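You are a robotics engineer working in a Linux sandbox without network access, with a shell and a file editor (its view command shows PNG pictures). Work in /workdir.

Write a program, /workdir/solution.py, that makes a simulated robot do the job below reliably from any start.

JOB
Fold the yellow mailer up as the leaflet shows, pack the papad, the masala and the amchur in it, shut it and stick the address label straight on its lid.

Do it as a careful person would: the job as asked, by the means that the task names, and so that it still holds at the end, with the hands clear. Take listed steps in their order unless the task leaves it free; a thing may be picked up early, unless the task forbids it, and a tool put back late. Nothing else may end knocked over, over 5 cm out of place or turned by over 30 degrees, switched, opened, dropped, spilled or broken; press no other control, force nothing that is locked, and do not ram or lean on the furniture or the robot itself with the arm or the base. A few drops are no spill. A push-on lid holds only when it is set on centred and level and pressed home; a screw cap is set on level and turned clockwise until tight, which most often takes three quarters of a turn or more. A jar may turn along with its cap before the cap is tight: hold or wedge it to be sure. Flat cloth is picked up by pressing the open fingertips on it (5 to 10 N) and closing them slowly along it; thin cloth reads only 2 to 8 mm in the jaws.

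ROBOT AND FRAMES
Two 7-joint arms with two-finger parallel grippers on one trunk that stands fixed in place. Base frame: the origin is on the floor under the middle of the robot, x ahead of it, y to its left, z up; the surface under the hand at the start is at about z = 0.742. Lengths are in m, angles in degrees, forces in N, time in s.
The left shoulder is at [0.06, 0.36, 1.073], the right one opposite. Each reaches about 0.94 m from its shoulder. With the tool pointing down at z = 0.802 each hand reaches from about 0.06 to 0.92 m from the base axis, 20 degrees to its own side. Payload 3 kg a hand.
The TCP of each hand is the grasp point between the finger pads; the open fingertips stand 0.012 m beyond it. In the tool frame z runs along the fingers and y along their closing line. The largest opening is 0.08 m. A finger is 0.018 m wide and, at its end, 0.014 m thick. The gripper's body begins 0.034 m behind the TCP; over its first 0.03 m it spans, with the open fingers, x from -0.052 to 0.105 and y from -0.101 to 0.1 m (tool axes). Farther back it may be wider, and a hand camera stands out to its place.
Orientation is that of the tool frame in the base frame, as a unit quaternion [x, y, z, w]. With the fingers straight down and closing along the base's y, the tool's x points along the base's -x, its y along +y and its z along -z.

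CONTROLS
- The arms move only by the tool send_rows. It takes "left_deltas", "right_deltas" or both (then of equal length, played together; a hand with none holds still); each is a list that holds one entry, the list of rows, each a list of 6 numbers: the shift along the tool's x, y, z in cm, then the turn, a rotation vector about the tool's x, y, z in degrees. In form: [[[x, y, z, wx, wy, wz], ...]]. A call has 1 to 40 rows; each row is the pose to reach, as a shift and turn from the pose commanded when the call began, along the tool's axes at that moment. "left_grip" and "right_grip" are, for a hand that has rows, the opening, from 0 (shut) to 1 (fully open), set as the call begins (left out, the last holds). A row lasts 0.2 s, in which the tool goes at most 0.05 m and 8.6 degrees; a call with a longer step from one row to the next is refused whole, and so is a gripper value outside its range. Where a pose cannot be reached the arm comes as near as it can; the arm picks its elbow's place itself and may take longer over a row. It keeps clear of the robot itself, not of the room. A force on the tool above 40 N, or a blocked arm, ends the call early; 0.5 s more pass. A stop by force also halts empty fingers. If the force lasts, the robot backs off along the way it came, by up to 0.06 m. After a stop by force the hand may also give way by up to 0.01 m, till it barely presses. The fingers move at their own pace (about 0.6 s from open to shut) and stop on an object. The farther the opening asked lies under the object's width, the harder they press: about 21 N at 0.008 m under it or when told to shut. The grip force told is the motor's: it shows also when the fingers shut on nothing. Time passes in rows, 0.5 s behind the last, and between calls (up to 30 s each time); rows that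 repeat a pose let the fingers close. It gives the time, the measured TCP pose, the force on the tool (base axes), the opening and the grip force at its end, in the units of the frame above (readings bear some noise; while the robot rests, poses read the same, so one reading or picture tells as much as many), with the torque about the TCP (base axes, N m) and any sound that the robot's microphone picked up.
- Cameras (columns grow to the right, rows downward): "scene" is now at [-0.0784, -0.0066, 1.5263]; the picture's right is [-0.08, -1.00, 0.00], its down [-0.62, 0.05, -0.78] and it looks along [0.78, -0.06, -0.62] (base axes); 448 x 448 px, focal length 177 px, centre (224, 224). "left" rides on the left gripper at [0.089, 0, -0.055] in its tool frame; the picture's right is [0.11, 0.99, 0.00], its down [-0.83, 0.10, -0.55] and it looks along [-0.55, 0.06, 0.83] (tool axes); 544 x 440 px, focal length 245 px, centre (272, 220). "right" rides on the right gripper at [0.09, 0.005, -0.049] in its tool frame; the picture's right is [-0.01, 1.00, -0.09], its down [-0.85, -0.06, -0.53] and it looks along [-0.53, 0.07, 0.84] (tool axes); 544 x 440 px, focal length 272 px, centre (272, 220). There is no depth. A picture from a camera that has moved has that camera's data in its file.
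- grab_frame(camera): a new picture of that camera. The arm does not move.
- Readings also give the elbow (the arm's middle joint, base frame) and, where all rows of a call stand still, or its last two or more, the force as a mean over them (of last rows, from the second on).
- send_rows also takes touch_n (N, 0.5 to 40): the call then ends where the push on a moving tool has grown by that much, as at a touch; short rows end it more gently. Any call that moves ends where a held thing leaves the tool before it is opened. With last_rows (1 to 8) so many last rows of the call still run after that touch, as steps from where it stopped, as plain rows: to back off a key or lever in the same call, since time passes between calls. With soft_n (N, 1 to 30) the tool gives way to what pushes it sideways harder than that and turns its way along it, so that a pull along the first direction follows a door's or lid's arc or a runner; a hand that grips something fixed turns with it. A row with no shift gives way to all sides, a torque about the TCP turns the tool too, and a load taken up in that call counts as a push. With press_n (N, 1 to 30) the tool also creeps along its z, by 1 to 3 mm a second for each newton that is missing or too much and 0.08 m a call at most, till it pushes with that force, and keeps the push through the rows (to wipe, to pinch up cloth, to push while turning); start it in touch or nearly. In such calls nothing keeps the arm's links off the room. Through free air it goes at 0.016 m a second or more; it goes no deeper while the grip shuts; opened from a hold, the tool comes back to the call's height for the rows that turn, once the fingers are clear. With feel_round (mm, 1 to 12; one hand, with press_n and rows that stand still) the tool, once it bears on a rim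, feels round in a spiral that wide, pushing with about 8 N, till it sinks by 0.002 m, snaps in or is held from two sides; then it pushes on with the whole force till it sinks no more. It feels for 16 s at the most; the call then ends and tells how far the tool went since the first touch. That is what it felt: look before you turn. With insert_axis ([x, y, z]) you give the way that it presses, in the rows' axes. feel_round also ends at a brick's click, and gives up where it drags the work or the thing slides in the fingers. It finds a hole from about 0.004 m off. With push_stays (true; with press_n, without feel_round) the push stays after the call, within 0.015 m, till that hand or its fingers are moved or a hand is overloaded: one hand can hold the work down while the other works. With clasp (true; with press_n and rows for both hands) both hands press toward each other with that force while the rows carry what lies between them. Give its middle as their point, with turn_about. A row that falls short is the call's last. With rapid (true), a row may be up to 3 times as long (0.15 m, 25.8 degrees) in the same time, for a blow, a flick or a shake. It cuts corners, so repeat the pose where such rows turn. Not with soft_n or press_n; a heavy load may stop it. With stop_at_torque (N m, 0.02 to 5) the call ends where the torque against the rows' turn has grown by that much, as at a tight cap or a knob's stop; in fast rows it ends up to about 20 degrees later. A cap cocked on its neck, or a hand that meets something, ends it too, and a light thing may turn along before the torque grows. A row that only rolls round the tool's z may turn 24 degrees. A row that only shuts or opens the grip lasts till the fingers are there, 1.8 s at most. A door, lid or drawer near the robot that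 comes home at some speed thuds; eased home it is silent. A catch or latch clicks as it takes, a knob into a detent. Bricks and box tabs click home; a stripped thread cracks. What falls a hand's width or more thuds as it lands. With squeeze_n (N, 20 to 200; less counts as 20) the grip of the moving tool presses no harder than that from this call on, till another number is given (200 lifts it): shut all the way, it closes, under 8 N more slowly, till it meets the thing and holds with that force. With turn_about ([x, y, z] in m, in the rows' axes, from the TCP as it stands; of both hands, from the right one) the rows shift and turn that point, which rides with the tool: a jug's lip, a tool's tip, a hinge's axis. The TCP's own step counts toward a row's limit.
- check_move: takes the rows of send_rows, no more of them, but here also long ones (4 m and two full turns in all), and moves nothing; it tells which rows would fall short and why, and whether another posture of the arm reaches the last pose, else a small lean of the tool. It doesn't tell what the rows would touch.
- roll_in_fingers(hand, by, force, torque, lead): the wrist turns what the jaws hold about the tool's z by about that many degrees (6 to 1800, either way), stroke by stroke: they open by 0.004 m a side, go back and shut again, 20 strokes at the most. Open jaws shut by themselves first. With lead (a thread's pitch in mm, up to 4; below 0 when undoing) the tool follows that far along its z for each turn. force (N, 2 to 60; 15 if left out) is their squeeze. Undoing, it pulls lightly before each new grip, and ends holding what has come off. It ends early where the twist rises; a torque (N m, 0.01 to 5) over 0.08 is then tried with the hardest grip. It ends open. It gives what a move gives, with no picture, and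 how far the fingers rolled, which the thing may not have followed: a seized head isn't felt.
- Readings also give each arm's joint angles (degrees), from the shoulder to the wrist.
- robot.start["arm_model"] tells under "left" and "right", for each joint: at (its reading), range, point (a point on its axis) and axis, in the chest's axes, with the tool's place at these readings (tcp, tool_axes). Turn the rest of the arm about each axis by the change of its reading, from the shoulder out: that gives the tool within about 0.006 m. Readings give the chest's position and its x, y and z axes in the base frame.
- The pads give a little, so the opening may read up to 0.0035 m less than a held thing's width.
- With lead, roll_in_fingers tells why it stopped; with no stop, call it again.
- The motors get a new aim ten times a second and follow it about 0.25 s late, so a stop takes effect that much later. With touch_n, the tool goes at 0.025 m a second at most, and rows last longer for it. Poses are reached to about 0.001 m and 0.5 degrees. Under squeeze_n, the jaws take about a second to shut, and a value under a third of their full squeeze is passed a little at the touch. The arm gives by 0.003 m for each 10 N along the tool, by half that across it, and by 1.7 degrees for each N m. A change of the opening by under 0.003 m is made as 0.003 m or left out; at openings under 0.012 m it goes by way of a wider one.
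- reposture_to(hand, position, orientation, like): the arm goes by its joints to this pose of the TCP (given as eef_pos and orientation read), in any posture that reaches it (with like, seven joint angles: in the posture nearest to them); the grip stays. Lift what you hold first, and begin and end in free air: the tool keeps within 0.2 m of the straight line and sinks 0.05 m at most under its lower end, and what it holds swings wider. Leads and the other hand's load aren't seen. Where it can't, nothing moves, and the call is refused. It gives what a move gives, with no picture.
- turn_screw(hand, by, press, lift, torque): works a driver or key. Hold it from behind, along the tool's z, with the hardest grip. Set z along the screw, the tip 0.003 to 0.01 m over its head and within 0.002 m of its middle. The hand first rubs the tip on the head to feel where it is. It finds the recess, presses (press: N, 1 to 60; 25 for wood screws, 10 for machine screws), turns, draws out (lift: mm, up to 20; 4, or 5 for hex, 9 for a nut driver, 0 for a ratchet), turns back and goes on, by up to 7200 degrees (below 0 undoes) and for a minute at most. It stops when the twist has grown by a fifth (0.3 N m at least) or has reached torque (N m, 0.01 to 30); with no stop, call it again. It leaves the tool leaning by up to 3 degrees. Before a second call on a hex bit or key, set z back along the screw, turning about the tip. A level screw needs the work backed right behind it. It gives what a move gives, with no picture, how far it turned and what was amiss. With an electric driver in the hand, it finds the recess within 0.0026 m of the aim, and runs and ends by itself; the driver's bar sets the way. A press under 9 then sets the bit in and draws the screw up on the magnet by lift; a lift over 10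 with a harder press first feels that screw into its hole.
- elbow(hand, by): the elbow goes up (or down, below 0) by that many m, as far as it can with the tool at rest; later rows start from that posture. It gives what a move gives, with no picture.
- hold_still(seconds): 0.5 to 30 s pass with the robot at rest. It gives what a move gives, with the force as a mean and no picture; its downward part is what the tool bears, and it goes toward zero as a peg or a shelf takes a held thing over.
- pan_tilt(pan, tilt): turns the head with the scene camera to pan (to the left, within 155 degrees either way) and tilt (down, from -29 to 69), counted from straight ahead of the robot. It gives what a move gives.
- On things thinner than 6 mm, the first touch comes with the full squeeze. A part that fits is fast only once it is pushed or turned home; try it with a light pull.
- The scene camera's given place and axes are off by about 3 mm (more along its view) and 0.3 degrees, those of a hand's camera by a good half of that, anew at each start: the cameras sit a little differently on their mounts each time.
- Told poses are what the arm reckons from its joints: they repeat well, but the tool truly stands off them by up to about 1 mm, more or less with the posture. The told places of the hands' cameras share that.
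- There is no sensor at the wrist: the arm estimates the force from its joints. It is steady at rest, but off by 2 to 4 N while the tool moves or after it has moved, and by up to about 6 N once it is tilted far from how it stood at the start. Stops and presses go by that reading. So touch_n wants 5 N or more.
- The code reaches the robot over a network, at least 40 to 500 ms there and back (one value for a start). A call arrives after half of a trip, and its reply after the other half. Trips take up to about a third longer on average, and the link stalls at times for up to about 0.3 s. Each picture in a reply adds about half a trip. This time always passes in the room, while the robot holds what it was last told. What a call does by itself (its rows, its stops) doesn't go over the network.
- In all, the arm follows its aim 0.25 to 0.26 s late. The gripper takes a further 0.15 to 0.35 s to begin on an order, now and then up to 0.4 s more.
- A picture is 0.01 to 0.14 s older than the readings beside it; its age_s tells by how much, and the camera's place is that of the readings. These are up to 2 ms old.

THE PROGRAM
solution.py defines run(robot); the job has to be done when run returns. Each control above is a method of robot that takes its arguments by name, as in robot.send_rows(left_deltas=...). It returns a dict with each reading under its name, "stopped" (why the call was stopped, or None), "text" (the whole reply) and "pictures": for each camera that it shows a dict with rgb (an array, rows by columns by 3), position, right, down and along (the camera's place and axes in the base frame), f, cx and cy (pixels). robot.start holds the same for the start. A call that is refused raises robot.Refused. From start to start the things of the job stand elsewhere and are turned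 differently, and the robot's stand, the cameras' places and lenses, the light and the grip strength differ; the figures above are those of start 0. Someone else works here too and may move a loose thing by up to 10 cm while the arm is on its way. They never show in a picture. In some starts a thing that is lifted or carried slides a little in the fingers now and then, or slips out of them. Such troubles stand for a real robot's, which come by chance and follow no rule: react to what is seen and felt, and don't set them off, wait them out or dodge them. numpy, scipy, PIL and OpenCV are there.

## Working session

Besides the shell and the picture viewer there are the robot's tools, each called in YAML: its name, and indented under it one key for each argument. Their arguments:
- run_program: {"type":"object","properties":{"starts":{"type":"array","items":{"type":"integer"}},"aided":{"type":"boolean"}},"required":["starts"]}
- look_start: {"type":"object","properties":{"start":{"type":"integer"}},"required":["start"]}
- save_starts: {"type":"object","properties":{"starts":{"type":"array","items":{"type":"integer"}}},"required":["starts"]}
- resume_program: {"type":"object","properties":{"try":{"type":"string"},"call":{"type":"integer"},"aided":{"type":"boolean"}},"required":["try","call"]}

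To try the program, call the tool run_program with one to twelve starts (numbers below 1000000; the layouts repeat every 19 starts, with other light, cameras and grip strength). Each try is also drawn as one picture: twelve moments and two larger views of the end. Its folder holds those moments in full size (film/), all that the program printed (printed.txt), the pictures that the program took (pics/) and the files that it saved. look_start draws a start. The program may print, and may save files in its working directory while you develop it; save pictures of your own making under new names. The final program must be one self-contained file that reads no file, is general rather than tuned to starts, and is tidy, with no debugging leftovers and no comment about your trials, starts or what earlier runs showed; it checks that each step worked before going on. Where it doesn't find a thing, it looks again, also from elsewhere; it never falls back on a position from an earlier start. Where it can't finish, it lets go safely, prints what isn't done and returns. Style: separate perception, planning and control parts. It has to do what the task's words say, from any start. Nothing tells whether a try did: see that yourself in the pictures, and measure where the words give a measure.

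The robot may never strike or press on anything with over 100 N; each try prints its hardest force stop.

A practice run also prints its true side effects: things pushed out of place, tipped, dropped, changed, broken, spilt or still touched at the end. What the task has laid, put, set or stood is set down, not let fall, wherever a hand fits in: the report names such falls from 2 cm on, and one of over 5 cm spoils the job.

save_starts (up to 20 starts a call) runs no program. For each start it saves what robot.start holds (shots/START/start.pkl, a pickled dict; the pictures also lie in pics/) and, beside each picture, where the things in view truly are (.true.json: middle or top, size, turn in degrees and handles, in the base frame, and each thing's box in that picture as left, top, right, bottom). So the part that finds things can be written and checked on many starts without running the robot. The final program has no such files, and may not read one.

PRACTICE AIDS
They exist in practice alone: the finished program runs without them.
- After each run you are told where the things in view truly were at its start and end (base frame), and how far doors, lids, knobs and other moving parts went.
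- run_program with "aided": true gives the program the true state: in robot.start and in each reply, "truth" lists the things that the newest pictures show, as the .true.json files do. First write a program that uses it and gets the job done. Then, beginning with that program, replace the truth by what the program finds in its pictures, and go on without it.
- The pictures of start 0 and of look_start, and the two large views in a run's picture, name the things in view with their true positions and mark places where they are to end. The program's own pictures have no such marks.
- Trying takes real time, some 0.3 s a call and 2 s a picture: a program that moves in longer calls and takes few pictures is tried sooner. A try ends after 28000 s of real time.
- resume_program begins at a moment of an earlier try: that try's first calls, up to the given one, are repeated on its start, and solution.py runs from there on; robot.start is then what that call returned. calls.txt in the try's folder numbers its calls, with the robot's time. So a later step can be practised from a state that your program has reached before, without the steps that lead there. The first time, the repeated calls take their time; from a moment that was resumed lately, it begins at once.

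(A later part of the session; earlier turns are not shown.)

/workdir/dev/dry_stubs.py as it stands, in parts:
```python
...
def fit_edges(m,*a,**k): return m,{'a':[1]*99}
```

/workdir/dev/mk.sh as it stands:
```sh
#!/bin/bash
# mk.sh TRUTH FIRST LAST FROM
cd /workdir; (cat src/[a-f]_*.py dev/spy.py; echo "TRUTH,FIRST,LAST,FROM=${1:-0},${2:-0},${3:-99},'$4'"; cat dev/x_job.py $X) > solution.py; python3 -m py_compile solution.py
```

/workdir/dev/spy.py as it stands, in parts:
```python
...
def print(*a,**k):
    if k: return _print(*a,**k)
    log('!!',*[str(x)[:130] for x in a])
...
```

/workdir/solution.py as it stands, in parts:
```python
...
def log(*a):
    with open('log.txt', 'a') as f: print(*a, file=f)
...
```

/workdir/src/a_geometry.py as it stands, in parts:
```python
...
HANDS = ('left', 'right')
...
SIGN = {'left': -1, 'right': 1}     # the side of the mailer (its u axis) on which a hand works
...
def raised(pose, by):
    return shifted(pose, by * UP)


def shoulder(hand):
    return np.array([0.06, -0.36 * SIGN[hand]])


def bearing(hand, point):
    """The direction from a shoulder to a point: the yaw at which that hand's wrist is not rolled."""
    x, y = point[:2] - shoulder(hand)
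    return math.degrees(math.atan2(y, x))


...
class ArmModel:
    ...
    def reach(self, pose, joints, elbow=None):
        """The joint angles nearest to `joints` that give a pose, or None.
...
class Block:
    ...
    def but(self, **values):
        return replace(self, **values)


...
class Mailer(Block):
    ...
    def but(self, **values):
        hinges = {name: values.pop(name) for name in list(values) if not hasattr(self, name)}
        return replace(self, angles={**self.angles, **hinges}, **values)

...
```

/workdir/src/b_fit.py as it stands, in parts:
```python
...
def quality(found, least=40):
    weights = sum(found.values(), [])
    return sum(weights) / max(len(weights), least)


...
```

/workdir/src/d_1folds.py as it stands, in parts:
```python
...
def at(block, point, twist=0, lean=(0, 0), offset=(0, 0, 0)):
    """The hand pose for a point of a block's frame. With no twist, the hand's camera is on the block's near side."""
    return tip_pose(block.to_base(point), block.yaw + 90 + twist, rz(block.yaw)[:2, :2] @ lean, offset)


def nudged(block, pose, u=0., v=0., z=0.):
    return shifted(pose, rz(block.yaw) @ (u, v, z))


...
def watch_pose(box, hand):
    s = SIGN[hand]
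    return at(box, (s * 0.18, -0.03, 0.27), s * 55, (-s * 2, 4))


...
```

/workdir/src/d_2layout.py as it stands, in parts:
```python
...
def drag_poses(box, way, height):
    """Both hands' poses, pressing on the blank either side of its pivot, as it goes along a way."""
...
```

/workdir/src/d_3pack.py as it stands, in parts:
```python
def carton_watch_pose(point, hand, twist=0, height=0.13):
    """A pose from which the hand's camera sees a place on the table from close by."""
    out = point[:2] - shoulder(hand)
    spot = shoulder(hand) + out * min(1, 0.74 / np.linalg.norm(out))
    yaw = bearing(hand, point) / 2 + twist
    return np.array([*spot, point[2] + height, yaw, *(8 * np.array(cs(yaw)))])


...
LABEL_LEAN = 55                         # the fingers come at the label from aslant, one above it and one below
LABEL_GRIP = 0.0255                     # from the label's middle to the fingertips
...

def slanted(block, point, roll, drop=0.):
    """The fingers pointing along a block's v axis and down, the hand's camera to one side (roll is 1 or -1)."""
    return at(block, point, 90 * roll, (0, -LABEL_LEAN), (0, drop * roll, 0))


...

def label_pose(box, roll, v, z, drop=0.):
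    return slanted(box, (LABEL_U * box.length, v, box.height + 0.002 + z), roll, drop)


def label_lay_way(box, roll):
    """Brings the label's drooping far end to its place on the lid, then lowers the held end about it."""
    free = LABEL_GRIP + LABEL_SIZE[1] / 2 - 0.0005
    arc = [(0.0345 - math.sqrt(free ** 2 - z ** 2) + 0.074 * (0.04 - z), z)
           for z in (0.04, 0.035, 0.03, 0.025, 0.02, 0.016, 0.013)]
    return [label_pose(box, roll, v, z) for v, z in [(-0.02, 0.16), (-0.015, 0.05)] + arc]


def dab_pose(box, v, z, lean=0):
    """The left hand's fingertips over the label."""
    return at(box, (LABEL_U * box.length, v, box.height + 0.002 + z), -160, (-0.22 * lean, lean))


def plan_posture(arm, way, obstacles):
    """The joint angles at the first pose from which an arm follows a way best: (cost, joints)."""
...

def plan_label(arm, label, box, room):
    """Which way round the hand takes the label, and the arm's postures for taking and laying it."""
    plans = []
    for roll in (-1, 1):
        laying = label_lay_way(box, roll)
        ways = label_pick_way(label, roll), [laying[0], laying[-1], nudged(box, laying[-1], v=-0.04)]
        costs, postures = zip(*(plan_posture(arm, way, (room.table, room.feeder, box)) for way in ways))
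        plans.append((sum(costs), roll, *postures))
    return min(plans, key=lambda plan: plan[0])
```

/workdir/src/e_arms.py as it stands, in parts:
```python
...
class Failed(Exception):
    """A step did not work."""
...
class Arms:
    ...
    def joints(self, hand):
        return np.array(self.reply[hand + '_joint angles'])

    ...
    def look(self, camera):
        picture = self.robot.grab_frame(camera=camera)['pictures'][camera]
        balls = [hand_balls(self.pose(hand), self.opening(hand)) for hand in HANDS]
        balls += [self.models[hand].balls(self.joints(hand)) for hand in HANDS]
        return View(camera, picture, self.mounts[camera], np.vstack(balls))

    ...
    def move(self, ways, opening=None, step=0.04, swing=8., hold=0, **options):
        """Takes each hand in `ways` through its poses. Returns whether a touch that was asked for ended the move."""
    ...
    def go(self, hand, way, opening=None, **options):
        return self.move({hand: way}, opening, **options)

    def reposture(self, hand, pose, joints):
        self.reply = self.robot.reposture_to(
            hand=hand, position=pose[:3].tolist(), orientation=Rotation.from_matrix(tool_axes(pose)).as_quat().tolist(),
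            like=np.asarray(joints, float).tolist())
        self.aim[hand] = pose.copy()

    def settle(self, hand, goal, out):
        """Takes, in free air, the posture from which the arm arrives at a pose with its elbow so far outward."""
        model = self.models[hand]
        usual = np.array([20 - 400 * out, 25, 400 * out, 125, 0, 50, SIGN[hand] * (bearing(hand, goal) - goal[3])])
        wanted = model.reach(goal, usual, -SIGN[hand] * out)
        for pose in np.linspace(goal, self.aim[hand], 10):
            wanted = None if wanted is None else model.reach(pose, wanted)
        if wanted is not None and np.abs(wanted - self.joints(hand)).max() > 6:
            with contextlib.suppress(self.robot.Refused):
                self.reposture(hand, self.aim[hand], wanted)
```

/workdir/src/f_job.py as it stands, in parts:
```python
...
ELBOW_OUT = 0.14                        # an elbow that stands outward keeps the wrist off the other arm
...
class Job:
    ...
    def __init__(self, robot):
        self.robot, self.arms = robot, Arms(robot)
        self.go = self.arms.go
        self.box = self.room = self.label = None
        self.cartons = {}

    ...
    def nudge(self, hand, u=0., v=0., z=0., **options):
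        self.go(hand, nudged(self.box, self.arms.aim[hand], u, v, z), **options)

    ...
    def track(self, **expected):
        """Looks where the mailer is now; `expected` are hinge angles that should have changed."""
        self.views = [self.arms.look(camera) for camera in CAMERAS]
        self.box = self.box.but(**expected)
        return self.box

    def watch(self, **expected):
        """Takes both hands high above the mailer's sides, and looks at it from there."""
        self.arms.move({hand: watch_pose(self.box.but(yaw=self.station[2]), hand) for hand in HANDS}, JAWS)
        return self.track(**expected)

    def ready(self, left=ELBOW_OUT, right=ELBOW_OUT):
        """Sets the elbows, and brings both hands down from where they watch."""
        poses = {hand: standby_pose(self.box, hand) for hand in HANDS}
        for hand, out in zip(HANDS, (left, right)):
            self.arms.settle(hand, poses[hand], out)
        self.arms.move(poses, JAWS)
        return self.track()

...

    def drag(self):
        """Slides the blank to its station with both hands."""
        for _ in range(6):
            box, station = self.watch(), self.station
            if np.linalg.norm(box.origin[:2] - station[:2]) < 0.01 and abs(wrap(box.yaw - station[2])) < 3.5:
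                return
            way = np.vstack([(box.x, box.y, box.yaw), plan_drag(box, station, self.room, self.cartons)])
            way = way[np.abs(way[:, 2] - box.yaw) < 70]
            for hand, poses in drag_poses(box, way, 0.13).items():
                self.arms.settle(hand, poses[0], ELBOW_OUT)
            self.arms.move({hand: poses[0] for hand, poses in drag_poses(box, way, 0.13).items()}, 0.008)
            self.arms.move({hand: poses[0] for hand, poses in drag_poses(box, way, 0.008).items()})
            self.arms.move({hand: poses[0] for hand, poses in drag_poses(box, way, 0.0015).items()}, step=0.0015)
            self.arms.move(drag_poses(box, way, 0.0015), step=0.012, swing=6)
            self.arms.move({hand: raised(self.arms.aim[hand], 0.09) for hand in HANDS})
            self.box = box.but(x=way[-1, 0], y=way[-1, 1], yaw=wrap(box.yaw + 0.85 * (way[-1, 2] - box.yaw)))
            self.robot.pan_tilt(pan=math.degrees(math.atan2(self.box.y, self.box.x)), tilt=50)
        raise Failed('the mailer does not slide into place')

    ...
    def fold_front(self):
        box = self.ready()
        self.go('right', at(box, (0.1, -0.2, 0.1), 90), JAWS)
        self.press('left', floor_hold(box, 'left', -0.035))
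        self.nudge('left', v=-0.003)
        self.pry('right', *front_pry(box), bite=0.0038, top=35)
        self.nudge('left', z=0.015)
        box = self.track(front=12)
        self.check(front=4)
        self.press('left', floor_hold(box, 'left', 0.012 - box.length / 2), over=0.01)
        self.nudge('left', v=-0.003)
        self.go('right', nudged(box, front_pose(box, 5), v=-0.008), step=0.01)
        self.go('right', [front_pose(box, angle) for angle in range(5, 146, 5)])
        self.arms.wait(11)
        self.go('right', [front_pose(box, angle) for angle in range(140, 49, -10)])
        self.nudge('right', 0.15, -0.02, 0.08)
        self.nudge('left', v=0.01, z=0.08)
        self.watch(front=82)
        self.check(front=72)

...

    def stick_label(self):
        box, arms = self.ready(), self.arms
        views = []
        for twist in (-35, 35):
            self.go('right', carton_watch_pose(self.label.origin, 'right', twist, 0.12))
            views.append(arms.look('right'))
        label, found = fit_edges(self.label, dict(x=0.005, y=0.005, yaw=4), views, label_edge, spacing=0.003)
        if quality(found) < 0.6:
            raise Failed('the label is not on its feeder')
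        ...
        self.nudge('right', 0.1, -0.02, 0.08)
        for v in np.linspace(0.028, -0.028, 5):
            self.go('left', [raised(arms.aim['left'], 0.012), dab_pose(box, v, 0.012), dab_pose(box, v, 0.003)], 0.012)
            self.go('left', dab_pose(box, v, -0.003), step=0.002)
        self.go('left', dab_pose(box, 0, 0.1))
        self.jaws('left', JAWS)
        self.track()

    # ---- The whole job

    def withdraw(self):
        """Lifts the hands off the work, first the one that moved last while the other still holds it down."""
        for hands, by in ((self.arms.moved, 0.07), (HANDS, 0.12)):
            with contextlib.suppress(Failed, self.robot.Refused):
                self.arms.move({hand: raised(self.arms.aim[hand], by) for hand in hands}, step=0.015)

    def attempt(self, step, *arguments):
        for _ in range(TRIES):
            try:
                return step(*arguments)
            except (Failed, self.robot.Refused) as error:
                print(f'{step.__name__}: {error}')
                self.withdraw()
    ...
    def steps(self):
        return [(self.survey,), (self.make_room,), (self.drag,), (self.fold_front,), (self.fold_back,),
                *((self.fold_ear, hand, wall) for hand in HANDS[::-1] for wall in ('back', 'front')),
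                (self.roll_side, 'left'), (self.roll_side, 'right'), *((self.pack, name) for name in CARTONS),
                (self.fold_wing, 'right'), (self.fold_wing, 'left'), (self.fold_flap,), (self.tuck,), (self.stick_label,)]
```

```bash
cd /workdir; python3 - <<'E'
s=open('src/d_3pack.py').read()
a=s.index("def slanted("); b=s.index("def label_pose(")
s=s[:a]+'''def slanted(block, point, roll, drop=0., lean=LABEL_LEAN):
    """The fingers pointing along a block's v axis and down, the hand's camera to one side (roll is 1 or -1)."""
    return at(block, point, 90 * roll, (0, -lean), (0, drop * roll, 0))


def label_pick_way(label, roll, lean):
    return [slanted(label, (0, -LABEL_GRIP - back, 0.003 + z), roll, lean=lean)
            for back, z in ((0.05, 0.12), (0.035, 0), (0, 0), (0, 0.15))]


'''+s[b:]
s=s.replace('''def dab_pose(''','''def label_leave_way(box, roll):
    """Draws the lower finger out from under the label."""
    return [label_pose(box, roll, v, z, 0.003) for v, z in ((-0.0245, 0.013), (-0.04, 0.013), (-0.06, 0.013), (-0.09, 0.16))]


def dab_pose(''')
s=s[:s.index("def plan_label(")]+'''def turning_poses(box, change, height):
    """Both hands' poses, pressing on the rims of the side walls, as the shut box is turned on the spot."""
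    return {hand: [at(box.but(yaw=box.yaw + angle), (s * box.length / 2, 0, box.height - 0.001 + height), s * 90, (s * 12, 0))
                   for angle in np.linspace(0, change, 8)] for hand, s in SIGN.items()}


def plan_laying(arm, box, room, roll):
    laying = label_lay_way(box, roll)
    return plan_posture(arm, [laying[0], laying[-1]] + label_leave_way(box, roll)[2:], (room.table, room.feeder, box))


def plan_turning(arm, box, room):
    """How far to turn the box for labelling: the wrist cannot point the fingers straight away from the shoulder."""
    return next((change for change in (0, -15, -25) if plan_laying(arm, box.but(yaw=box.yaw + change), room, 1)[0] < 3), -35)


def plan_label(arm, label, box, room):
    """Which way round the hand takes the label: (cost, roll, way for taking it, postures for taking and laying it)."""
    plans = []
    for roll in (1, -1):
        extra, laying = plan_laying(arm, box, room, roll)
        for lean in (LABEL_LEAN, 42):
            way = label_pick_way(label, roll, lean)
            cost, taking = plan_posture(arm, way, (room.table, room.feeder, box))
            plans.append((cost + extra + (LABEL_LEAN - lean) / 4, roll, way, taking, laying))
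    return min(plans, key=lambda plan: plan[0])
'''
open('src/d_3pack.py','w').write(s)

s=open('src/e_arms.py').read()
a=s.index("    def settle(")
s=s[:a]+'''    def usual_joints(self, hand, pose, out):
        """The joint angles for a pose with the wrist unwound and the elbow so far outward, or None."""
        near = np.array([20 - 400 * out, 25, 400 * out, 125, 0, 50, SIGN[hand] * (bearing(hand, pose) - pose[3])])
        return self.models[hand].reach(pose, near, -SIGN[hand] * out)

    def settle(self, hand, goal, out):
        """Takes, in free air, the posture from which the arm arrives at a pose with its elbow so far outward."""
        wanted = self.usual_joints(hand, goal, out)
        for pose in np.linspace(goal, self.aim[hand], 10):
            wanted = None if wanted is None else self.models[hand].reach(pose, wanted)
        if wanted is not None and np.abs(wanted - self.joints(hand)).max() > 6:
            with contextlib.suppress(self.robot.Refused):
                self.reposture(hand, self.aim[hand], wanted)
'''
open('src/e_arms.py','w').write(s)

s=open('src/f_job.py').read()
a=s.index("            for hand, poses in drag_poses(box, way, 0.13).items():"); b=s.index("            self.box = box.but(x=way[-1, 0]")
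s=s[:a]+"            self.slide(lambda height: drag_poses(box, way, height))\n"+s[b:]
s=s.replace('''    def drag(self):
''','''    def slide(self, ways_at):
        """Presses on the mailer with both hands and takes it along their ways, which ways_at(height) gives."""
        for hand, way in ways_at(0.13).items():
            self.arms.settle(hand, way[0], ELBOW_OUT)
        for height, step in ((0.13, 0.04), (0.008, 0.04), (0.0015, 0.0015)):
            self.arms.move({hand: way[0] for hand, way in ways_at(height).items()}, 0.008, step)
        self.arms.move(ways_at(0.0015), step=0.012, swing=6)
        self.arms.move({hand: raised(self.arms.aim[hand], 0.09) for hand in HANDS})

    def drag(self):
''')
s=s.replace("        self.nudge('right', 0.15, -0.02, 0.08)\n","        self.nudge('right', 0.06, 0, 0.09)\n")
s=s.replace('''    def ready(self,''','''    def unwind(self, hand):
        """Takes an arm, by its joints, from any posture in free air to where it watches."""
        pose = watch_pose(self.box.but(yaw=self.station[2]), hand)
        self.arms.reposture(hand, pose, self.arms.usual_joints(hand, pose, 0))

    def ready(self,''')
a=s.index("    def stick_label("); b=s.index("    # ---- The whole job")
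s=s[:a]+'''    def turn_box(self):
        change = plan_turning(self.arms.models['right'], self.box, self.room)
        if change:
            self.slide(lambda height: turning_poses(self.box, change, height))
            self.box = self.box.but(yaw=self.box.yaw + 0.8 * change)
            self.watch()

    def stick_label(self):
        box, arms = self.ready(), self.arms
        views = []
        for twist in (-35, 35):
            self.go('right', carton_watch_pose(self.label.origin, 'right', twist, 0.12))
            views.append(arms.look('right'))
        label, found = fit_edges(self.label, dict(x=0.005, y=0.005, yaw=4), views, label_edge, spacing=0.003)
        if quality(found) < 0.6:
            raise Failed('the label is not on its feeder')
        cost, roll, (high, before, grip, lifted), taking, laying = plan_label(arms.models['right'], label, box, self.room)
        if math.isinf(cost):
            raise Failed('the label is out of reach')
        self.nudge('right', z=0.06)
        arms.reposture('right', high, taking)
        self.go('right', [before, grip], 0.028)
        self.go('right', [raised(grip, z) for z in (0, 0.002, 0.006)], 0, hold=2)
        self.go('right', lifted, step=0.015)
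        high, *way = label_lay_way(box, roll)
        arms.reposture('right', high, laying)
        self.go('left', [at(box, (-0.2, 0, 0.14), -110), nudged(box, dab_pose(box, 0.05, 0.05, 18), u=-0.1)], 0)
        self.go('right', way[0])
        self.track()
        self.go('right', way[1:])
        self.go('left', [dab_pose(box, 0.03, 0.03, 20), dab_pose(box, 0.022, 0.008, 20)])
        self.go('left', dab_pose(box, 0.022, 0, 20), step=0.002)
        for pose, step, hold in zip(label_leave_way(box, roll), (0.003, 0.0015, 0.003, 0.03), (3, 0, 0, 0)):
            self.go('right', pose, 0.006, step=step, hold=hold)
        self.unwind('right')
        for v in np.linspace(0.028, -0.028, 5):
            self.go('left', [raised(arms.aim['left'], 0.012), dab_pose(box, v, 0.012), dab_pose(box, v, 0.003)], 0.012)
            self.go('left', dab_pose(box, v, -0.003), step=0.002)
        self.go('left', [dab_pose(box, 0, 0.05), at(box, (-0.2, 0, 0.14), -140)])
        self.watch()

'''+s[b:]
s=s.replace('''                self.arms.move({hand: raised(self.arms.aim[hand], by) for hand in hands}, step=0.015)
''','''                self.arms.move({hand: raised(self.arms.aim[hand], by) for hand in hands}, step=0.015)
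        if self.station is not None:
            try:
                self.watch()
            except Failed:
                for hand in HANDS:
                    self.unwind(hand)
''').replace("self.box = self.room = self.label = None","self.box = self.room = self.label = self.station = None")
open('src/f_job.py','w').write(s)
E
sed -i 's/(self.tuck,), (self.stick_label,)\]/(self.tuck,),\n                (self.turn_box,), (self.stick_label,)]/' src/f_job.py
V=1 OMP_NUM_THREADS=1 python3 dev/dry2.py 0 3 11 17 & OMP_NUM_THREADS=1 J=fold_wing python3 dev/dry2.py 12 | tail -14; wait
```

```text
leave_wall+1 fold_wing+11 l[-81, 14, 104, 159, -31, 28, 15]
go+1 fold_wing+12 r[-81, 16, 87, 153, -33, 30, -19]
watch+2 fold_wing+13 l[-86, 31, 123, 143, -27, 63, 11] r[-98, 30, 120, 140, -30, 64, -23]
ready+5 fold_wing+2 l[-74, 26, 94, 157, -49, 35, 27] r[-82, 26, 86, 152, -47, 36, -9]
hold_wall+2 fold_wing+3 r[-21, 29, 37, 138, -124, 2, 94]
hold_wall+4 fold_wing+3 r[-21, 30, 37, 138, -123, 2, 93]
go+1 fold_wing+6 l[-49, 47, 56, 143, -41, 4, 44]
go+1 fold_wing+7 l[-16, 34, 37, 147, -29, -19, 51]
go+1 fold_wing+9 l[-33, 36, 45, 150, -40, -13, 52]
nudge+1 fold_wing+10 l[-47, 37, 49, 154, -46, -10, 49]
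leave_wall+1 fold_wing+11 r[45, 23, -36, 129, -137, -30, 108]
go+1 fold_wing+12 l[-75, 25, 94, 157, -48, 35, 27]
watch+2 fold_wing+13 l[-79, 38, 117, 142, -35, 67, 17] r[45, 23, -36, 129, -137, -30, 108]
12 [0.46, -0.04, -80.0] front: r j4 3@2 | ear: l j6 1@4 | wing: r j6 3@11, r REACH -630@13
0 [0.6, -0.07, -65.0] 
3 [0.55, 0.07, -60.0] ear: l j6 0@4, l REACH -18@4 | wing: l j7 0@3, l REACH -3@3
11 [0.57, -0.11, -70.0] 
17 [0.47, -0.07, -65.0] front: r j4 3@2 | ear: l j7 0@17, l REACH -280@4 | roll_side: l j7 0@10 | pack: l j7 0@6, l REACH -30@6, r room -96@6 | wing: l j7 2@3, l j6 2@7 | flap: l j7 3@1 | stick_label: r j4 2@14, r room 5@15
```

```bash
cd /workdir; dev/mk.sh 1 0 99; (OMP_NUM_THREADS=1 python3 dev/scan.py 3,4,5,6,7,8 "[(0,0),(0.1,0.1),(0.14,0.14),(0.2,0.2)]" $(seq 0 18) > tmp/o1 2>&1 &) ; (OMP_NUM_THREADS=1 python3 dev/scan.py 9,10,14,15,16,17 "[(0,0),(0.1,0.1),(0.14,0.14),(0.2,0.2)]" $(seq 0 18) > tmp/o2 2>&1 &)
```

```text
(no output)
```

run_program:
  starts: [12,1,0,13,16]
  aided: true

```text
start 12: the program ran to its end; ended at 888 s after 500 calls; force stops 0; side effects: none; picture: runs/068_start12/film.png
truly, at the start (base frame, m): yellow mailer middle [0.499, 0.002, 0.74], turned -89.0 degrees; papad middle [0.478, 0.264, 0.748], turned 58.0 degrees; yellow mailer inside top [0.503, 0.002, 0.742], turned -89.0 degrees; masala middle [0.614, 0.383, 0.749], turned -118.0 degrees; amchur middle [0.48, 0.421, 0.749], turned 93.0 degrees; address label middle [0.695, -0.302, 0.814], turned -103.0 degrees; label feeder middle [0.739, -0.311, 0.776], turned -103.0 degrees; yellow mailer right lid wing middle [0.657, -0.097, 0.74], turned to 0.0 degrees (shut 90.0, open 0.0); yellow mailer right back ear middle [0.579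, -0.11, 0.74], turned to 0.0 degrees (shut 90.0, open 0.0); yellow mailer left inner wall middle [0.495, 0.184, 0.74], turned to -0.0 degrees (shut 90.0, open 0.0); yellow mailer right inner wall middle [0.504, -0.179, 0.74], turned to 0.0 degrees (shut 90.0, open 0.0); yellow mailer right wall top middle [0.503, -0.15, 0.74], turned to -0.0 degrees (shut 90.0, open 0.0); yellow mailer right outer wall middle [0.503, -0.12, 0.74], turned to -0.0 degrees (shut 90.0, open 0.0); yellow mailer left wall top middle [0.495, 0.154, 0.74], turned to -0.0 degrees (shut 90.0, open 0.0); yellow mailer lid middle [0.654, 0.006, 0.74], turned to -0.0 degrees (shut 90.0, open 0.0); yellow mailer back wall middle [0.578, 0.004, 0.74], turned to -0.0 degrees (shut 90.0, open 0.0)
truly, at the end (base frame, m): address label middle [0.48, -0.063, 0.793], turned -79.0 degrees; yellow mailer left wall top middle [0.46, 0.049, 0.794], turned to 85.5 degrees (shut 90.0, open 0.0); yellow mailer right wall top middle [0.494, -0.132, 0.794], turned to 93.7 degrees (shut 90.0, open 0.0); yellow mailer right lid wing middle [0.494, -0.124, 0.772], turned to 89.5 degrees (shut 90.0, open 0.0); yellow mailer left lid wing middle [0.462, 0.041, 0.772], turned to 89.5 degrees (shut 90.0, open 0.0); yellow mailer left outer wall middle [0.459, 0.052, 0.767], turned to 89.5 degrees (shut 90.0, open 0.0); yellow mailer right outer wall middle [0.495, -0.135, 0.767], turned to 89.5 degrees (shut 90.0, open 0.0); yellow mailer left inner wall middle [0.46, 0.045, 0.768], turned to 93.8 degrees (shut 90.0, open 0.0); yellow mailer right inner wall middle [0.494, -0.128, 0.768], turned to 85.5 degrees (shut 90.0, open 0.0); yellow mailer lid middle [0.477, -0.041, 0.792], turned to 91.5 degrees (shut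 90.0, open 0.0); yellow mailer front wall middle [0.426, -0.051, 0.767], turned to 89.3 degrees (shut 90.0, open 0.0); yellow mailer tuck flap middle [0.429, -0.051, 0.766], turned to 88.0 degrees (shut 90.0, open 0.0); yellow mailer back wall middle [0.527, -0.032, 0.767], turned to 91.2 degrees (shut 90.0, open 0.0); label feeder middle [0.739, -0.311, 0.776], turned -103.0 degrees
truly, parts that move: yellow mailer right lid wing turns from 90 (shut) to 0 (open) degrees: 0 at the start, 0 to 151.9 on the way, 89.5 at the end; yellow mailer right back ear turns from 90 (shut) to 0 (open) degrees: 0 at the start, -6.8 to 136.6 on the way, 89.4 at the end; yellow mailer left inner wall turns from 90 (shut) to 0 (open) degrees: -0 at the start, -0 to 129.9 on the way, 93.8 at the end; yellow mailer right inner wall turns from 90 (shut) to 0 (open) degrees: 0 at the start, 0 to 111.3 on the way, 85.5 at the end; yellow mailer right wall top turns from 90 (shut) to 0 (open) degrees: -0 at the start, -0.2 to 99.2 on the way, 93.7 at the end; yellow mailer right outer wall turns from 90 (shut) to 0 (open) degrees: -0 at the start, -0.9 to 90.5 on the way, 89.5 at the end; yellow mailer left wall top turns from 90 (shut) to 0 (open) degrees: -0 at the start, -0.2 to 85.6 on the way, 85.5 at the end; yellow mailer lid turns from 90 (shut) to 0 (open) degrees: -0 at the start, -1.1 to 91.5 on the way, 91.5 at the end

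start 1: the program ran to its end; ended at 625 s after 315 calls; force stops 0; side effects: parcel hangs over the edge; picture: runs/068_start1/film.png
truly, at the start (base frame, m): yellow mailer middle [0.55, -0.05, 0.743], turned -104.0 degrees; papad middle [0.538, 0.202, 0.75], turned 65.0 degrees; yellow mailer inside top [0.555, -0.051, 0.744], turned -104.0 degrees; masala middle [0.59, 0.313, 0.751], turned -50.0 degrees; amchur middle [0.7, 0.273, 0.751], turned 118.0 degrees; address label middle [0.724, -0.361, 0.817], turned -104.0 degrees; yellow mailer right back ear middle [0.606, -0.176, 0.743], turned to 0.0 degrees (shut 90.0, open 0.0); yellow mailer right wall top middle [0.512, -0.2, 0.743], turned to -0.0 degrees (shut 90.0, open 0.0); yellow mailer right inner wall middle [0.504, -0.233, 0.743], turned to -0.0 degrees (shut 90.0, open 0.0); yellow mailer right lid wing middle [0.692, -0.189, 0.743], turned to 0.0 degrees (shut 90.0, open 0.0); yellow mailer right outer wall middle [0.521, -0.166, 0.743], turned to -0.0 degrees (shut 90.0, open 0.0); yellow mailer back wall middle [0.634, -0.071, 0.743], turned to -0.0 degrees (shut 90.0, open 0.0); label feeder middle [0.768, -0.372, 0.779], turned -104.0 degrees; yellow mailer lid middle [0.716, -0.092, 0.743], turned to -0.0 degrees (shut 90.0, open 0.0); yellow mailer right front ear middle [0.442, -0.135, 0.743], turned to -0.0 degrees (shut 90.0, open 0.0); yellow mailer left inner wall middle [0.597, 0.133, 0.743], turned to -0.0 degrees (shut 90.0, open 0.0)
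truly, at the end (base frame, m): yellow mailer middle [0.416, 0.137, 0.743], turned -70.0 degrees; papad middle [0.498, 0.364, 0.75], turned -132.0 degrees; yellow mailer inside top [0.42, 0.139, 0.744], turned -70.0 degrees; masala middle [0.618, 0.338, 0.751], turned -42.0 degrees; amchur middle [0.7, 0.273, 0.751], turned 118.0 degrees; address label middle [0.724, -0.361, 0.817], turned -104.0 degrees; yellow mailer tuck flap middle [0.523, 0.176, 0.931], turned to 0.7 degrees (shut 90.0, open 0.0); yellow mailer left lid wing middle [0.467, 0.262, 0.854], turned to 1.1 degrees (shut 90.0, open 0.0); yellow mailer left inner wall middle [0.382, 0.23, 0.81], turned to 73.2 degrees (shut 90.0, open 0.0); yellow mailer left wall top middle [0.372, 0.257, 0.795], turned to 35.1 degrees (shut 90.0, open 0.0); yellow mailer lid middle [0.502, 0.169, 0.853], turned to 4.4 degrees (shut 90.0, open 0.0); yellow mailer left front ear middle [0.351, 0.207, 0.776], turned to 81.2 degrees (shut 90.0, open 0.0); yellow mailer left back ear middle [0.426, 0.235, 0.779], turned to 80.2 degrees (shut 90.0, open 0.0); yellow mailer left outer wall middle [0.379, 0.238, 0.767], turned to 50.9 degrees (shut 90.0, open 0.0); yellow mailer right lid wing middle [0.536, 0.075, 0.854], turned to 1.1 degrees (shut 90.0, open 0.0); yellow mailer front wall middle [0.36, 0.116, 0.774], turned to 80.1 degrees (shut 90.0, open 0.0)
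truly, parts that move: yellow mailer right back ear turns from 90 (shut) to 0 (open) degrees: 0 at the start, -6.3 to 135.2 on the way, 78.8 at the end; yellow mailer right wall top turns from 90 (shut) to 0 (open) degrees: -0 at the start, -1.6 to 1.3 on the way, -1.6 at the end; yellow mailer right inner wall turns from 90 (shut) to 0 (open) degrees: -0 at the start, -1.6 to 1.3 on the way, -1.6 at the end; yellow mailer right lid wing turns from 90 (shut) to 0 (open) degrees: 0 at the start, 0 to 1.1 on the way, 1.1 at the end; yellow mailer right outer wall turns from 90 (shut) to 0 (open) degrees: -0 at the start, -1.2 to 18.4 on the way, 2.6 at the end; yellow mailer back wall turns from 90 (shut) to 0 (open) degrees: -0 at the start, -0 to 86.1 on the way, 71.8 at the end; yellow mailer lid turns from 90 (shut) to 0 (open) degrees: -0 at the start, -0 to 18 on the way, 4.4 at the end; yellow mailer right front ear turns from 90 (shut) to 0 (open) degrees: -0 at the start, -11.2 to 140.7 on the way, 82.1 at the end

start 0: the program ran to its end; ended at 791 s after 442 calls; force stops 2, the hardest at 40 N; side effects: none; picture: runs/068_start0/film.png
truly, at the start (base frame, m): yellow mailer middle [0.52, -0.26, 0.744], turned -100.0 degrees; papad middle [0.598, 0.066, 0.751], turned 90.0 degrees; yellow mailer inside top [0.524, -0.261, 0.745], turned -100.0 degrees; masala middle [0.574, 0.168, 0.752], turned -62.0 degrees; amchur middle [0.802, -0.16, 0.753], turned -111.0 degrees; address label middle [0.692, -0.547, 0.818], turned -119.0 degrees; yellow mailer right back ear middle [0.58, -0.388, 0.744], turned to 0.0 degrees (shut 90.0, open 0.0); yellow mailer right outer wall middle [0.497, -0.384, 0.744], turned to -0.0 degrees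 (shut 90.0, open 0.0); yellow mailer right wall top middle [0.491, -0.419, 0.744], turned to -0.0 degrees (shut 90.0, open 0.0); yellow mailer right inner wall middle [0.485, -0.452, 0.744], turned to -0.0 degrees (shut 90.0, open 0.0); yellow mailer back wall middle [0.603, -0.276, 0.744], turned to -0.0 degrees (shut 90.0, open 0.0); yellow mailer right lid wing middle [0.665, -0.395, 0.744], turned to 0.0 degrees (shut 90.0, open 0.0); yellow mailer right front ear middle [0.418, -0.358, 0.744], turned to -0.0 degrees (shut 90.0, open 0.0); yellow mailer lid middle [0.683, -0.291, 0.744], turned to -0.0 degrees (shut 90.0, open 0.0); yellow mailer front wall middle [0.438, -0.245, 0.744], turned to -0.0 degrees (shut 90.0, open 0.0); yellow mailer left inner wall middle [0.555, -0.069, 0.744], turned to -0.0 degrees (shut 90.0, open 0.0)
truly, at the end (base frame, m): yellow mailer middle [0.603, -0.152, 0.744], turned -49.0 degrees; papad middle [0.846, -0.328, 0.751], turned -8.0 degrees; yellow mailer inside top [0.606, -0.149, 0.745], turned -49.0 degrees; masala middle [0.611, -0.459, 0.752], turned -143.0 degrees; amchur middle [0.806, -0.413, 0.753], turned 165.0 degrees; address label middle [0.692, -0.547, 0.818], turned -119.0 degrees; yellow mailer left lid wing middle [0.574, -0.037, 0.858], turned to -1.3 degrees (shut 90.0, open 0.0); yellow mailer tuck flap middle [0.641, -0.12, 0.936], turned to 0.0 degrees (shut 90.0, open 0.0); yellow mailer right lid wing middle [0.712, -0.199, 0.858], turned to 0.0 degrees (shut 90.0, open 0.0); yellow mailer left wall top middle [0.544, -0.082, 0.807], turned to 83.4 degrees (shut 90.0, open 0.0); yellow mailer right inner wall middle [0.672, -0.232, 0.81], turned to 51.2 degrees (shut 90.0, open 0.0); yellow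 mailer lid middle [0.643, -0.118, 0.858], turned to 3.3 degrees (shut 90.0, open 0.0); yellow mailer right wall top middle [0.691, -0.254, 0.795], turned to 55.7 degrees (shut 90.0, open 0.0); yellow mailer left outer wall middle [0.542, -0.08, 0.776], turned to 89.6 degrees (shut 90.0, open 0.0); yellow mailer left inner wall middle [0.546, -0.085, 0.777], turned to 95.9 degrees (shut 90.0, open 0.0); yellow mailer right front ear middle [0.641, -0.241, 0.773], turned to 86.9 degrees (shut 90.0, open 0.0)
truly, parts that move: yellow mailer right back ear turns from 90 (shut) to 0 (open) degrees: 0 at the start, -7.4 to 136.1 on the way, 85 at the end; yellow mailer right outer wall turns from 90 (shut) to 0 (open) degrees: -0 at the start, -0.9 to 90.4 on the way, 49.1 at the end; yellow mailer right wall top turns from 90 (shut) to 0 (open) degrees: -0 at the start, -0.2 to 99 on the way, 55.7 at the end; yellow mailer right inner wall turns from 90 (shut) to 0 (open) degrees: -0 at the start, -0 to 96.8 on the way, 51.2 at the end; yellow mailer back wall turns from 90 (shut) to 0 (open) degrees: -0 at the start, -0 to 88.7 on the way, 88.7 at the end; yellow mailer right lid wing turns from 90 (shut) to 0 (open) degrees: 0 at the start, 0 to 0 on the way, 0 at the end; yellow mailer right front ear turns from 90 (shut) to 0 (open) degrees: -0 at the start, -0.9 to 138.7 on the way, 86.9 at the end; yellow mailer lid turns from 90 (shut) to 0 (open) degrees: -0 at the start, -0 to 11.9 on the way, 3.3 at the end

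start 13: the program ran to its end; ended at 338 s after 178 calls; force stops 0; side effects: none; picture: runs/068_start13/film.png
truly, at the start (base frame, m): yellow mailer middle [0.721, -0.013, 0.733], turned 64.0 degrees; papad middle [0.802, 0.337, 0.741], turned 59.0 degrees; yellow mailer inside top [0.717, -0.012, 0.735], turned 64.0 degrees; masala middle [0.71, 0.343, 0.742], turned -147.0 degrees; amchur middle [0.718, 0.251, 0.742], turned -22.0 degrees; address label middle [0.636, -0.282, 0.807], turned -111.0 degrees; yellow mailer tuck flap middle [0.511, 0.087, 0.733], turned to -0.0 degrees (shut 90.0, open 0.0); yellow mailer right lid wing middle [0.618, 0.14, 0.733], turned to 0.0 degrees (shut 90.0, open 0.0); yellow mailer lid middle [0.578, 0.055, 0.733], turned to -0.0 degrees (shut 90.0, open 0.0); yellow mailer left back ear middle [0.605, -0.074, 0.733], turned to 0.0 degrees (shut 90.0, open 0.0); yellow mailer left wall top middle [0.659, -0.143, 0.733], turned to -0.0 degrees (shut 90.0, open 0.0); yellow mailer left inner wall middle [0.646, -0.17, 0.733], turned to 0.0 degrees (shut 90.0, open 0.0); yellow mailer left outer wall middle [0.672, -0.116, 0.733], turned to -0.0 degrees (shut 90.0, open 0.0); yellow mailer left lid wing middle [0.537, -0.03, 0.733], turned to 0.0 degrees (shut 90.0, open 0.0); yellow mailer right back ear middle [0.695, 0.115, 0.733], turned to 0.0 degrees (shut 90.0, open 0.0); label feeder middle [0.678, -0.298, 0.769], turned -111.0 degrees
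truly, at the end (base frame, m): yellow mailer middle [0.721, -0.013, 0.733], turned 64.0 degrees; papad middle [0.802, 0.337, 0.741], turned 59.0 degrees; yellow mailer inside top [0.717, -0.012, 0.735], turned 64.0 degrees; masala middle [0.713, 0.341, 0.742], turned -148.0 degrees; amchur middle [0.718, 0.251, 0.742], turned -22.0 degrees; address label middle [0.636, -0.282, 0.807], turned -111.0 degrees; label feeder middle [0.678, -0.298, 0.769], turned -111.0 degrees; yellow mailer right lid wing middle [0.619, 0.14, 0.733], turned to 0.0 degrees (shut 90.0, open 0.0); yellow mailer left front ear middle [0.746, -0.142, 0.733], turned to 0.0 degrees (shut 90.0, open 0.0); yellow mailer right back ear middle [0.695, 0.115, 0.733], turned to 0.0 degrees (shut 90.0, open 0.0); yellow mailer left wall top middle [0.659, -0.143, 0.733], turned to -0.0 degrees (shut 90.0, open 0.0); yellow mailer left inner wall middle [0.646, -0.17, 0.733], turned to -0.0 degrees (shut 90.0, open 0.0); yellow mailer left outer wall middle [0.672, -0.115, 0.733], turned to 0.0 degrees (shut 90.0, open 0.0); yellow mailer lid middle [0.578, 0.055, 0.733], turned to -0.0 degrees (shut 90.0, open 0.0); yellow mailer back wall middle [0.649, 0.021, 0.733], turned to 0.0 degrees (shut 90.0, open 0.0); yellow mailer right outer wall middle [0.77, 0.089, 0.733], turned to 0.0 degrees (shut 90.0, open 0.0)
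truly, parts that move: yellow mailer tuck flap turns from 90 (shut) to 0 (open) degrees: -0 at the start, -0 to -0 on the way, -0 at the end; yellow mailer right lid wing turns from 90 (shut) to 0 (open) degrees: 0 at the start, 0 to 0 on the way, 0 at the end; yellow mailer lid turns from 90 (shut) to 0 (open) degrees: -0 at the start, -0 to -0 on the way, -0 at the end; yellow mailer left back ear turns from 90 (shut) to 0 (open) degrees: 0 at the start, 0 to 0 on the way, 0 at the end; yellow mailer left wall top turns from 90 (shut) to 0 (open) degrees: -0 at the start, -0 to -0 on the way, -0 at the end; yellow mailer left inner wall turns from 90 (shut) to 0 (open) degrees: 0 at the start, 0 to 0 on the way, -0 at the end; yellow mailer left outer wall turns from 90 (shut) to 0 (open) degrees: -0 at the start, -0 to -0 on the way, 0 at the end; yellow mailer left lid wing turns from 90 (shut) to 0 (open) degrees: 0 at the start, 0 to 0 on the way, 0 at the end

start 16: the program ran to its end; ended at 1088 s after 512 calls; force stops 0; side effects: none; picture: runs/068_start16/film.png
truly, at the start (base frame, m): yellow mailer middle [0.62, 0.014, 0.743], turned -120.0 degrees; papad middle [0.606, 0.406, 0.75], turned 152.0 degrees; yellow mailer inside top [0.624, 0.012, 0.745], turned -120.0 degrees; masala middle [0.721, 0.282, 0.751], turned 67.0 degrees; amchur middle [0.557, 0.223, 0.752], turned 109.0 degrees; address label middle [0.732, -0.323, 0.817], turned -100.0 degrees; yellow mailer right back ear middle [0.64, -0.116, 0.743], turned to 0.0 degrees (shut 90.0, open 0.0); yellow mailer right lid wing middle [0.72, -0.15, 0.743], turned to 0.0 degrees (shut 90.0, open 0.0); yellow mailer right outer wall middle [0.564, -0.081,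 0.743], turned to -0.0 degrees (shut 90.0, open 0.0); yellow mailer right wall top middle [0.548, -0.109, 0.743], turned to -0.0 degrees (shut 90.0, open 0.0); yellow mailer back wall middle [0.694, -0.029, 0.743], turned to -0.0 degrees (shut 90.0, open 0.0); yellow mailer right inner wall middle [0.532, -0.137, 0.743], turned to -0.0 degrees (shut 90.0, open 0.0); yellow mailer lid middle [0.766, -0.071, 0.743], turned to -0.0 degrees (shut 90.0, open 0.0); label feeder middle [0.777, -0.331, 0.779], turned -100.0 degrees; yellow mailer tuck flap middle [0.834, -0.111, 0.743], turned to -0.0 degrees (shut 90.0, open 0.0); yellow mailer right front ear middle [0.496, -0.032, 0.743], turned to -0.0 degrees (shut 90.0, open 0.0)
truly, at the end (base frame, m): address label middle [0.564, 0.049, 0.8], turned -85.0 degrees; yellow mailer right wall top middle [0.57, -0.009, 0.802], turned to 82.9 degrees (shut 90.0, open 0.0); yellow mailer left wall top middle [0.555, 0.148, 0.802], turned to 79.4 degrees (shut 90.0, open 0.0); yellow mailer right lid wing middle [0.57, 0.0, 0.778], turned to 92.2 degrees (shut 90.0, open 0.0); yellow mailer right outer wall middle [0.57, -0.012, 0.772], turned to 89.6 degrees (shut 90.0, open 0.0); yellow mailer right inner wall middle [0.57, -0.005, 0.774], turned to 96.4 degrees (shut 90.0, open 0.0); yellow mailer left outer wall middle [0.555, 0.151, 0.772], turned to 89.6 degrees (shut 90.0, open 0.0); yellow mailer left lid wing middle [0.557, 0.139, 0.778], turned to 91.8 degrees (shut 90.0, open 0.0); yellow mailer left inner wall middle [0.555, 0.144, 0.774], turned to 99.7 degrees (shut 90.0, open 0.0); yellow mailer lid middle [0.563, 0.069, 0.799], turned to 91.5 degrees (shut 90.0, open 0.0); yellow mailer front wall middle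 [0.507, 0.064, 0.772], turned to 89.4 degrees (shut 90.0, open 0.0); yellow mailer tuck flap middle [0.51, 0.064, 0.771], turned to 88.0 degrees (shut 90.0, open 0.0); yellow mailer back wall middle [0.618, 0.075, 0.772], turned to 90.9 degrees (shut 90.0, open 0.0); label feeder middle [0.777, -0.331, 0.779], turned -100.0 degrees
truly, parts that move: yellow mailer right back ear turns from 90 (shut) to 0 (open) degrees: 0 at the start, -5.4 to 137.4 on the way, 89.5 at the end; yellow mailer right lid wing turns from 90 (shut) to 0 (open) degrees: 0 at the start, 0 to 155.3 on the way, 92.2 at the end; yellow mailer right outer wall turns from 90 (shut) to 0 (open) degrees: -0 at the start, -0.8 to 90.5 on the way, 89.6 at the end; yellow mailer right wall top turns from 90 (shut) to 0 (open) degrees: -0 at the start, -0.2 to 83 on the way, 82.9 at the end; yellow mailer back wall turns from 90 (shut) to 0 (open) degrees: -0 at the start, -0 to 91.3 on the way, 90.9 at the end; yellow mailer right inner wall turns from 90 (shut) to 0 (open) degrees: -0 at the start, -0 to 130.8 on the way, 96.4 at the end; yellow mailer lid turns from 90 (shut) to 0 (open) degrees: -0 at the start, -0 to 91.5 on the way, 91.5 at the end; yellow mailer tuck flap turns from 90 (shut) to 0 (open) degrees: -0 at the start, -0 to 127.2 on the way, 88 at the end
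```

```bash
cd /workdir; cat > dev/lg.sh <<'E'
#!/bin/bash
# lg.sh RUN START [maxlines]: only the noteworthy log lines
python3 - "$@" <<'P'
import sys,re
L=open(f'/workdir/runs/{sys.argv[1]}_start{sys.argv[2]}/log.txt').read().split('\n'); head=None; o=[]; last=None
for l in L:
    if l.startswith('=='): head=l; 
    big=False; m=re.search(r'\] \w+ (?:moved )?(-?[\d.]+),(-?[\d.]+),(-?[\d.]+)',l)
    if m: big=max(abs(float(x)) for x in m.groups())>float(sys.argv[4] if len(sys.argv)>4 else 6)
    if ('!!' in l or 'STOP' in l and 'survey' not in l or '##' in l or 'FAILED' in l or big or 'END' in l or 'tilt' in l or 'Error' in l or 'File' in l):
        l=re.sub(r"hand out of reach, row \d+ \(row \d+:","REACH",l).replace("'","").replace('the force on the tool','F')[:125]; k=re.sub(r'[-\d.]+','',l)[:45]
        if k==last: continue
        last=k
        if head and head!=l: o.append(head)
        head=None; o.append(l)
print('---',sys.argv[2]); print('\n'.join(o[:int(sys.argv[3]) if len(sys.argv)>3 else 25]))
P
E
chmod +x dev/lg.sh; for n in 12 16 1 0 13; do dev/lg.sh 068 $n 16; done
```

```text
--- 12
== 9 @192 t=398 roll_side left
[225] ## [clicks+3, lock+9] heard click
== 17 @439 t=780 tuck
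[448] STOP [tuck+7] in row 9 (right hand): the held thing left the tool; the commanded 
== 20 @500 t=887 END
--- 16
== 2 @38 t=86 drag
[54] watch 1.7,10.5,-0.8
== 9 @201 t=485 roll_side left
[236] ## [clicks+3, lock+8] heard click
== 10 @244 t=566 roll_side right
[282] watch 6.2,1.3,0.0 fr=89/89 ro=90/90 rr=83/90 ri=96/90 rbe=90/90 rfe=90/90 ba=88/88
== 20 @512 t=1086 END
--- 1
== 9 @213 t=464 roll_side left
[237] STOP [roll_side+11] in row 5 (left hand): the held thing left the tool; the commanded p
[263] STOP [clicks+3, lock+8] in row 4 (left hand): the held thing left the tool; the commanded p
!! roll_side: the left wall does not click home
[273] watch -75.9,-68.2,-16.0 tilt 77 lo=52/0 lr=35/-0 li=73/0 ro=6/0
[279] ready 0.0,0.0,0.0 tilt 77
[286] roll_side -3.2,-16.8,10.0 tilt 74 ba=71/81
!! roll_side: felt no edge
[297] watch -1.5,-5.8,3.0 tilt 72
[301] ready 0.0,0.0,0.0 tilt 72
!! roll_side: found nothing to hold down
[315] watch -69.1,6.5,3.0
FAILED gave up on roll_side
--- 0
== 2 @65 t=132 drag
[76] STOP [slide+6, drag+8] in row 3 (right hand): F passed its limit at 40
!! drag: stopped in row 3 (right hand): F passed its limit at 40 N (the readings are from after the stop); the co
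[82] watch -164.7,18.7,17.0
== 9 @232 t=478 roll_side left
!! roll_side: the left wall does not click home
[330] ## [clicks+3, lock+9] heard click
== 10 @338 t=644 roll_side right
!! roll_side: the right wall does not click home
[395] watch 113.3,-28.5,20.0 ro=49/0 rr=56/-0 ri=51/0 rbe=85/80 rfe=86/82
!! roll_side: felt no edge
[436] STOP [feel_table+2, feel_table+1] in row 13 (right hand): F passed its limit at 4
!! roll_side: stopped in row 13 (right hand): F passed its limit at 40 N (the readings are from after the stop); 
FAILED gave up on roll_side
--- 13
== 1 @25 t=51 make_room
[34] STOP [take+11, park+2] in row 2 (left hand): F changed by as much as w
!! park: met something beside the papad
[49] STOP [take+11, park+2] in row 2 (left hand): F changed by as much as w
!! park: met something beside the papad
[64] STOP [take+11, park+2] in row 2 (left hand): F changed by as much as w
!! park: met something beside the papad
!! make_room: gave up on park
[85] STOP [take+11, park+2] in row 2 (left hand): F changed by as much as w
!! park: met something beside the papad
[100] STOP [take+11, park+2] in row 2 (left hand): F changed by as much as w
!! park: met something beside the papad
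[115] STOP [take+11, park+2] in row 2 (left hand): F changed by as much as w
!! park: met something beside the papad
!! make_room: gave up on park
[136] STOP [take+11, park+2] in row 2 (left hand): F changed by as much as w
```

```bash
cd /workdir; cat tmp/o1 tmp/o2 | sed 's/fold_//; s/, 0[.0-9]*)/)/' | cut -c1-170
```

```text
3 front (0) 6:rj4,rR-66 9:rj4 10:rj4 12:rj4,rR-26 15:rj4,rR-69 17:rj4,rR-20
3 front (0.1) 6:rj4,rR-7 12:rj4 15:rj4,rR-8 17:rj4
3 front (0.14) 6:rj4 12:rj4 15:rj4
3 front (0.2) 6:rj4 15:rj4
4 back (0) 13:lR-1637,lj4
4 back (0.1) 13:lR-41,lj4
4 back (0.14) 13:lR-42,lj4
4 back (0.2) 13:lR-42
5 ear right back (0) 6:rj6 7:arm12 10:rj6 12:rj5,rj6,rR-522 15:rj6,rR-561 16:arm12
5 ear right back (0.1) 7:arm12 16:arm12
5 ear right back (0.14) 7:arm12 16:arm12
5 ear right back (0.2) 7:arm12 16:arm12
6 ear right front (0)
6 ear right front (0.1) 15:lj3
6 ear right front (0.14)
6 ear right front (0.2)
7 ear left back (0) 3:lR-30,lj6 4:lj6,lR-10 6:lj6,lR-7 8:lj5 12:lj6 15:lj7,lR-140 16:lj6 17:lj7,lR-296
7 ear left back (0.1) 0:lj7,lR-40 1:lj7,lR-4 2:lj7,lR-26 3:lR-17,lj3,lj6 4:lj7,lR-122 5:lj7 6:lj7,lR-119 7:lj7,lR-121 9:lj7,lR-48 10:lj7,lR-117 11:lj7,lR-29 12:lj7,lR-77 
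7 ear left back (0.14) 0:lj7,lR-56 1:lj7 2:lj7,lR-3 3:lj7,lR-107 4:lj7,lR-121 5:lj7 6:lj7,lR-118 7:lj7,lR-99 9:lj7,lR-44 10:lj7,lR-86 11:lj7,lR-43 12:lj7,lR-44 14:lj7,lR-
7 ear left back (0.2) 0:lj7,lR-38 3:lj7,lR-46 4:lj7,lR-49 6:lj7,lR-51 7:lj7,lR-40 9:lj7,lR-8 10:lj7,lR-31 11:lj7,lR-23 12:lj7 14:lj7,lR-4 15:lj7,lR-112 17:lj7,lR-194
8 ear left front (0) 17:lj7
8 ear left front (0.1) 0:lj7 2:lj7 5:lj7 6:lj7 7:lj7 9:lj7 10:lj7 11:lj7 12:lj7 14:lj7
8 ear left front (0.14) 0:lj7,lR-2 1:lj7 2:lj7 3:lj7 4:lj7 5:lj7 6:lj7,lR-2 7:lj7 9:lj7 10:lj7,lR-2 11:lj7 12:lj7 14:lj7 17:lj7,lR-25 18:lj7
8 ear left front (0.2) 0:lj7,lR-9 1:lj7,lR-7 2:lR-10,lj7 3:lj7,lR-4 4:lj7 5:lj7,lR-5 6:lj7,lR-5 7:lj7,lR-6 9:lR-9,lj7 10:lj7,lR-7 11:lj7,lR-10 12:lj7,lR-7 14:lj7 15:lj7,l
9 roll_side left (0)
9 roll_side left (0.1) 15:lj3 17:lj7
9 roll_side left (0.14) 15:lj7 17:lj7
9 roll_side left (0.2) 15:lR-62,lj7 17:lj7,lR-159
10 roll_side right (0) 8:arm11
10 roll_side right (0.1) 15:lj3
10 roll_side right (0.14)
10 roll_side right (0.2)
14 wing right (0) 3:lR-76 15:lj7,lR-92
14 wing right (0.1) 3:lj3,lR-3 4:lj7 6:lj7 12:lj7
14 wing right (0.14) 3:lj7 15:lj7,lR-16 17:lj7,lR-5
14 wing right (0.2) 15:lj7 17:lj7
15 wing left (0)
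15 wing left (0.1) 15:lj6 17:lj6
15 wing left (0.14) 5:rj6,rR-722 6:lj6 12:rj6,rR-630 15:lj6 17:lj6,lR-4
15 wing left (0.2) 0:lj7,lR-10 2:lj7 3:lj7 4:lj7 5:lR-1017,lj7 6:lj7 7:lj7 9:lj7 10:lj7 11:lj7,lR-8 12:lj7,lR-931 14:lj7 15:lj7 17:lj7,lR-9,lj2 18:lR-1042
16 flap (0) 8:arm-23 13:rR-14 15:lR-103 16:arm-1
16 flap (0.1) 3:lR-10,lj7 4:lj7 6:lj7 12:lj7 13:rR-14 15:lj3
16 flap (0.14) 3:lj7 13:rR-14 15:lj7,lR-14 17:lj7
16 flap (0.2) 13:rR-16 15:lj7 17:lj7
17 tuck (0) 15:rj6,rR-725
17 tuck (0.1)
17 tuck (0.14)
17 tuck (0.2)
```

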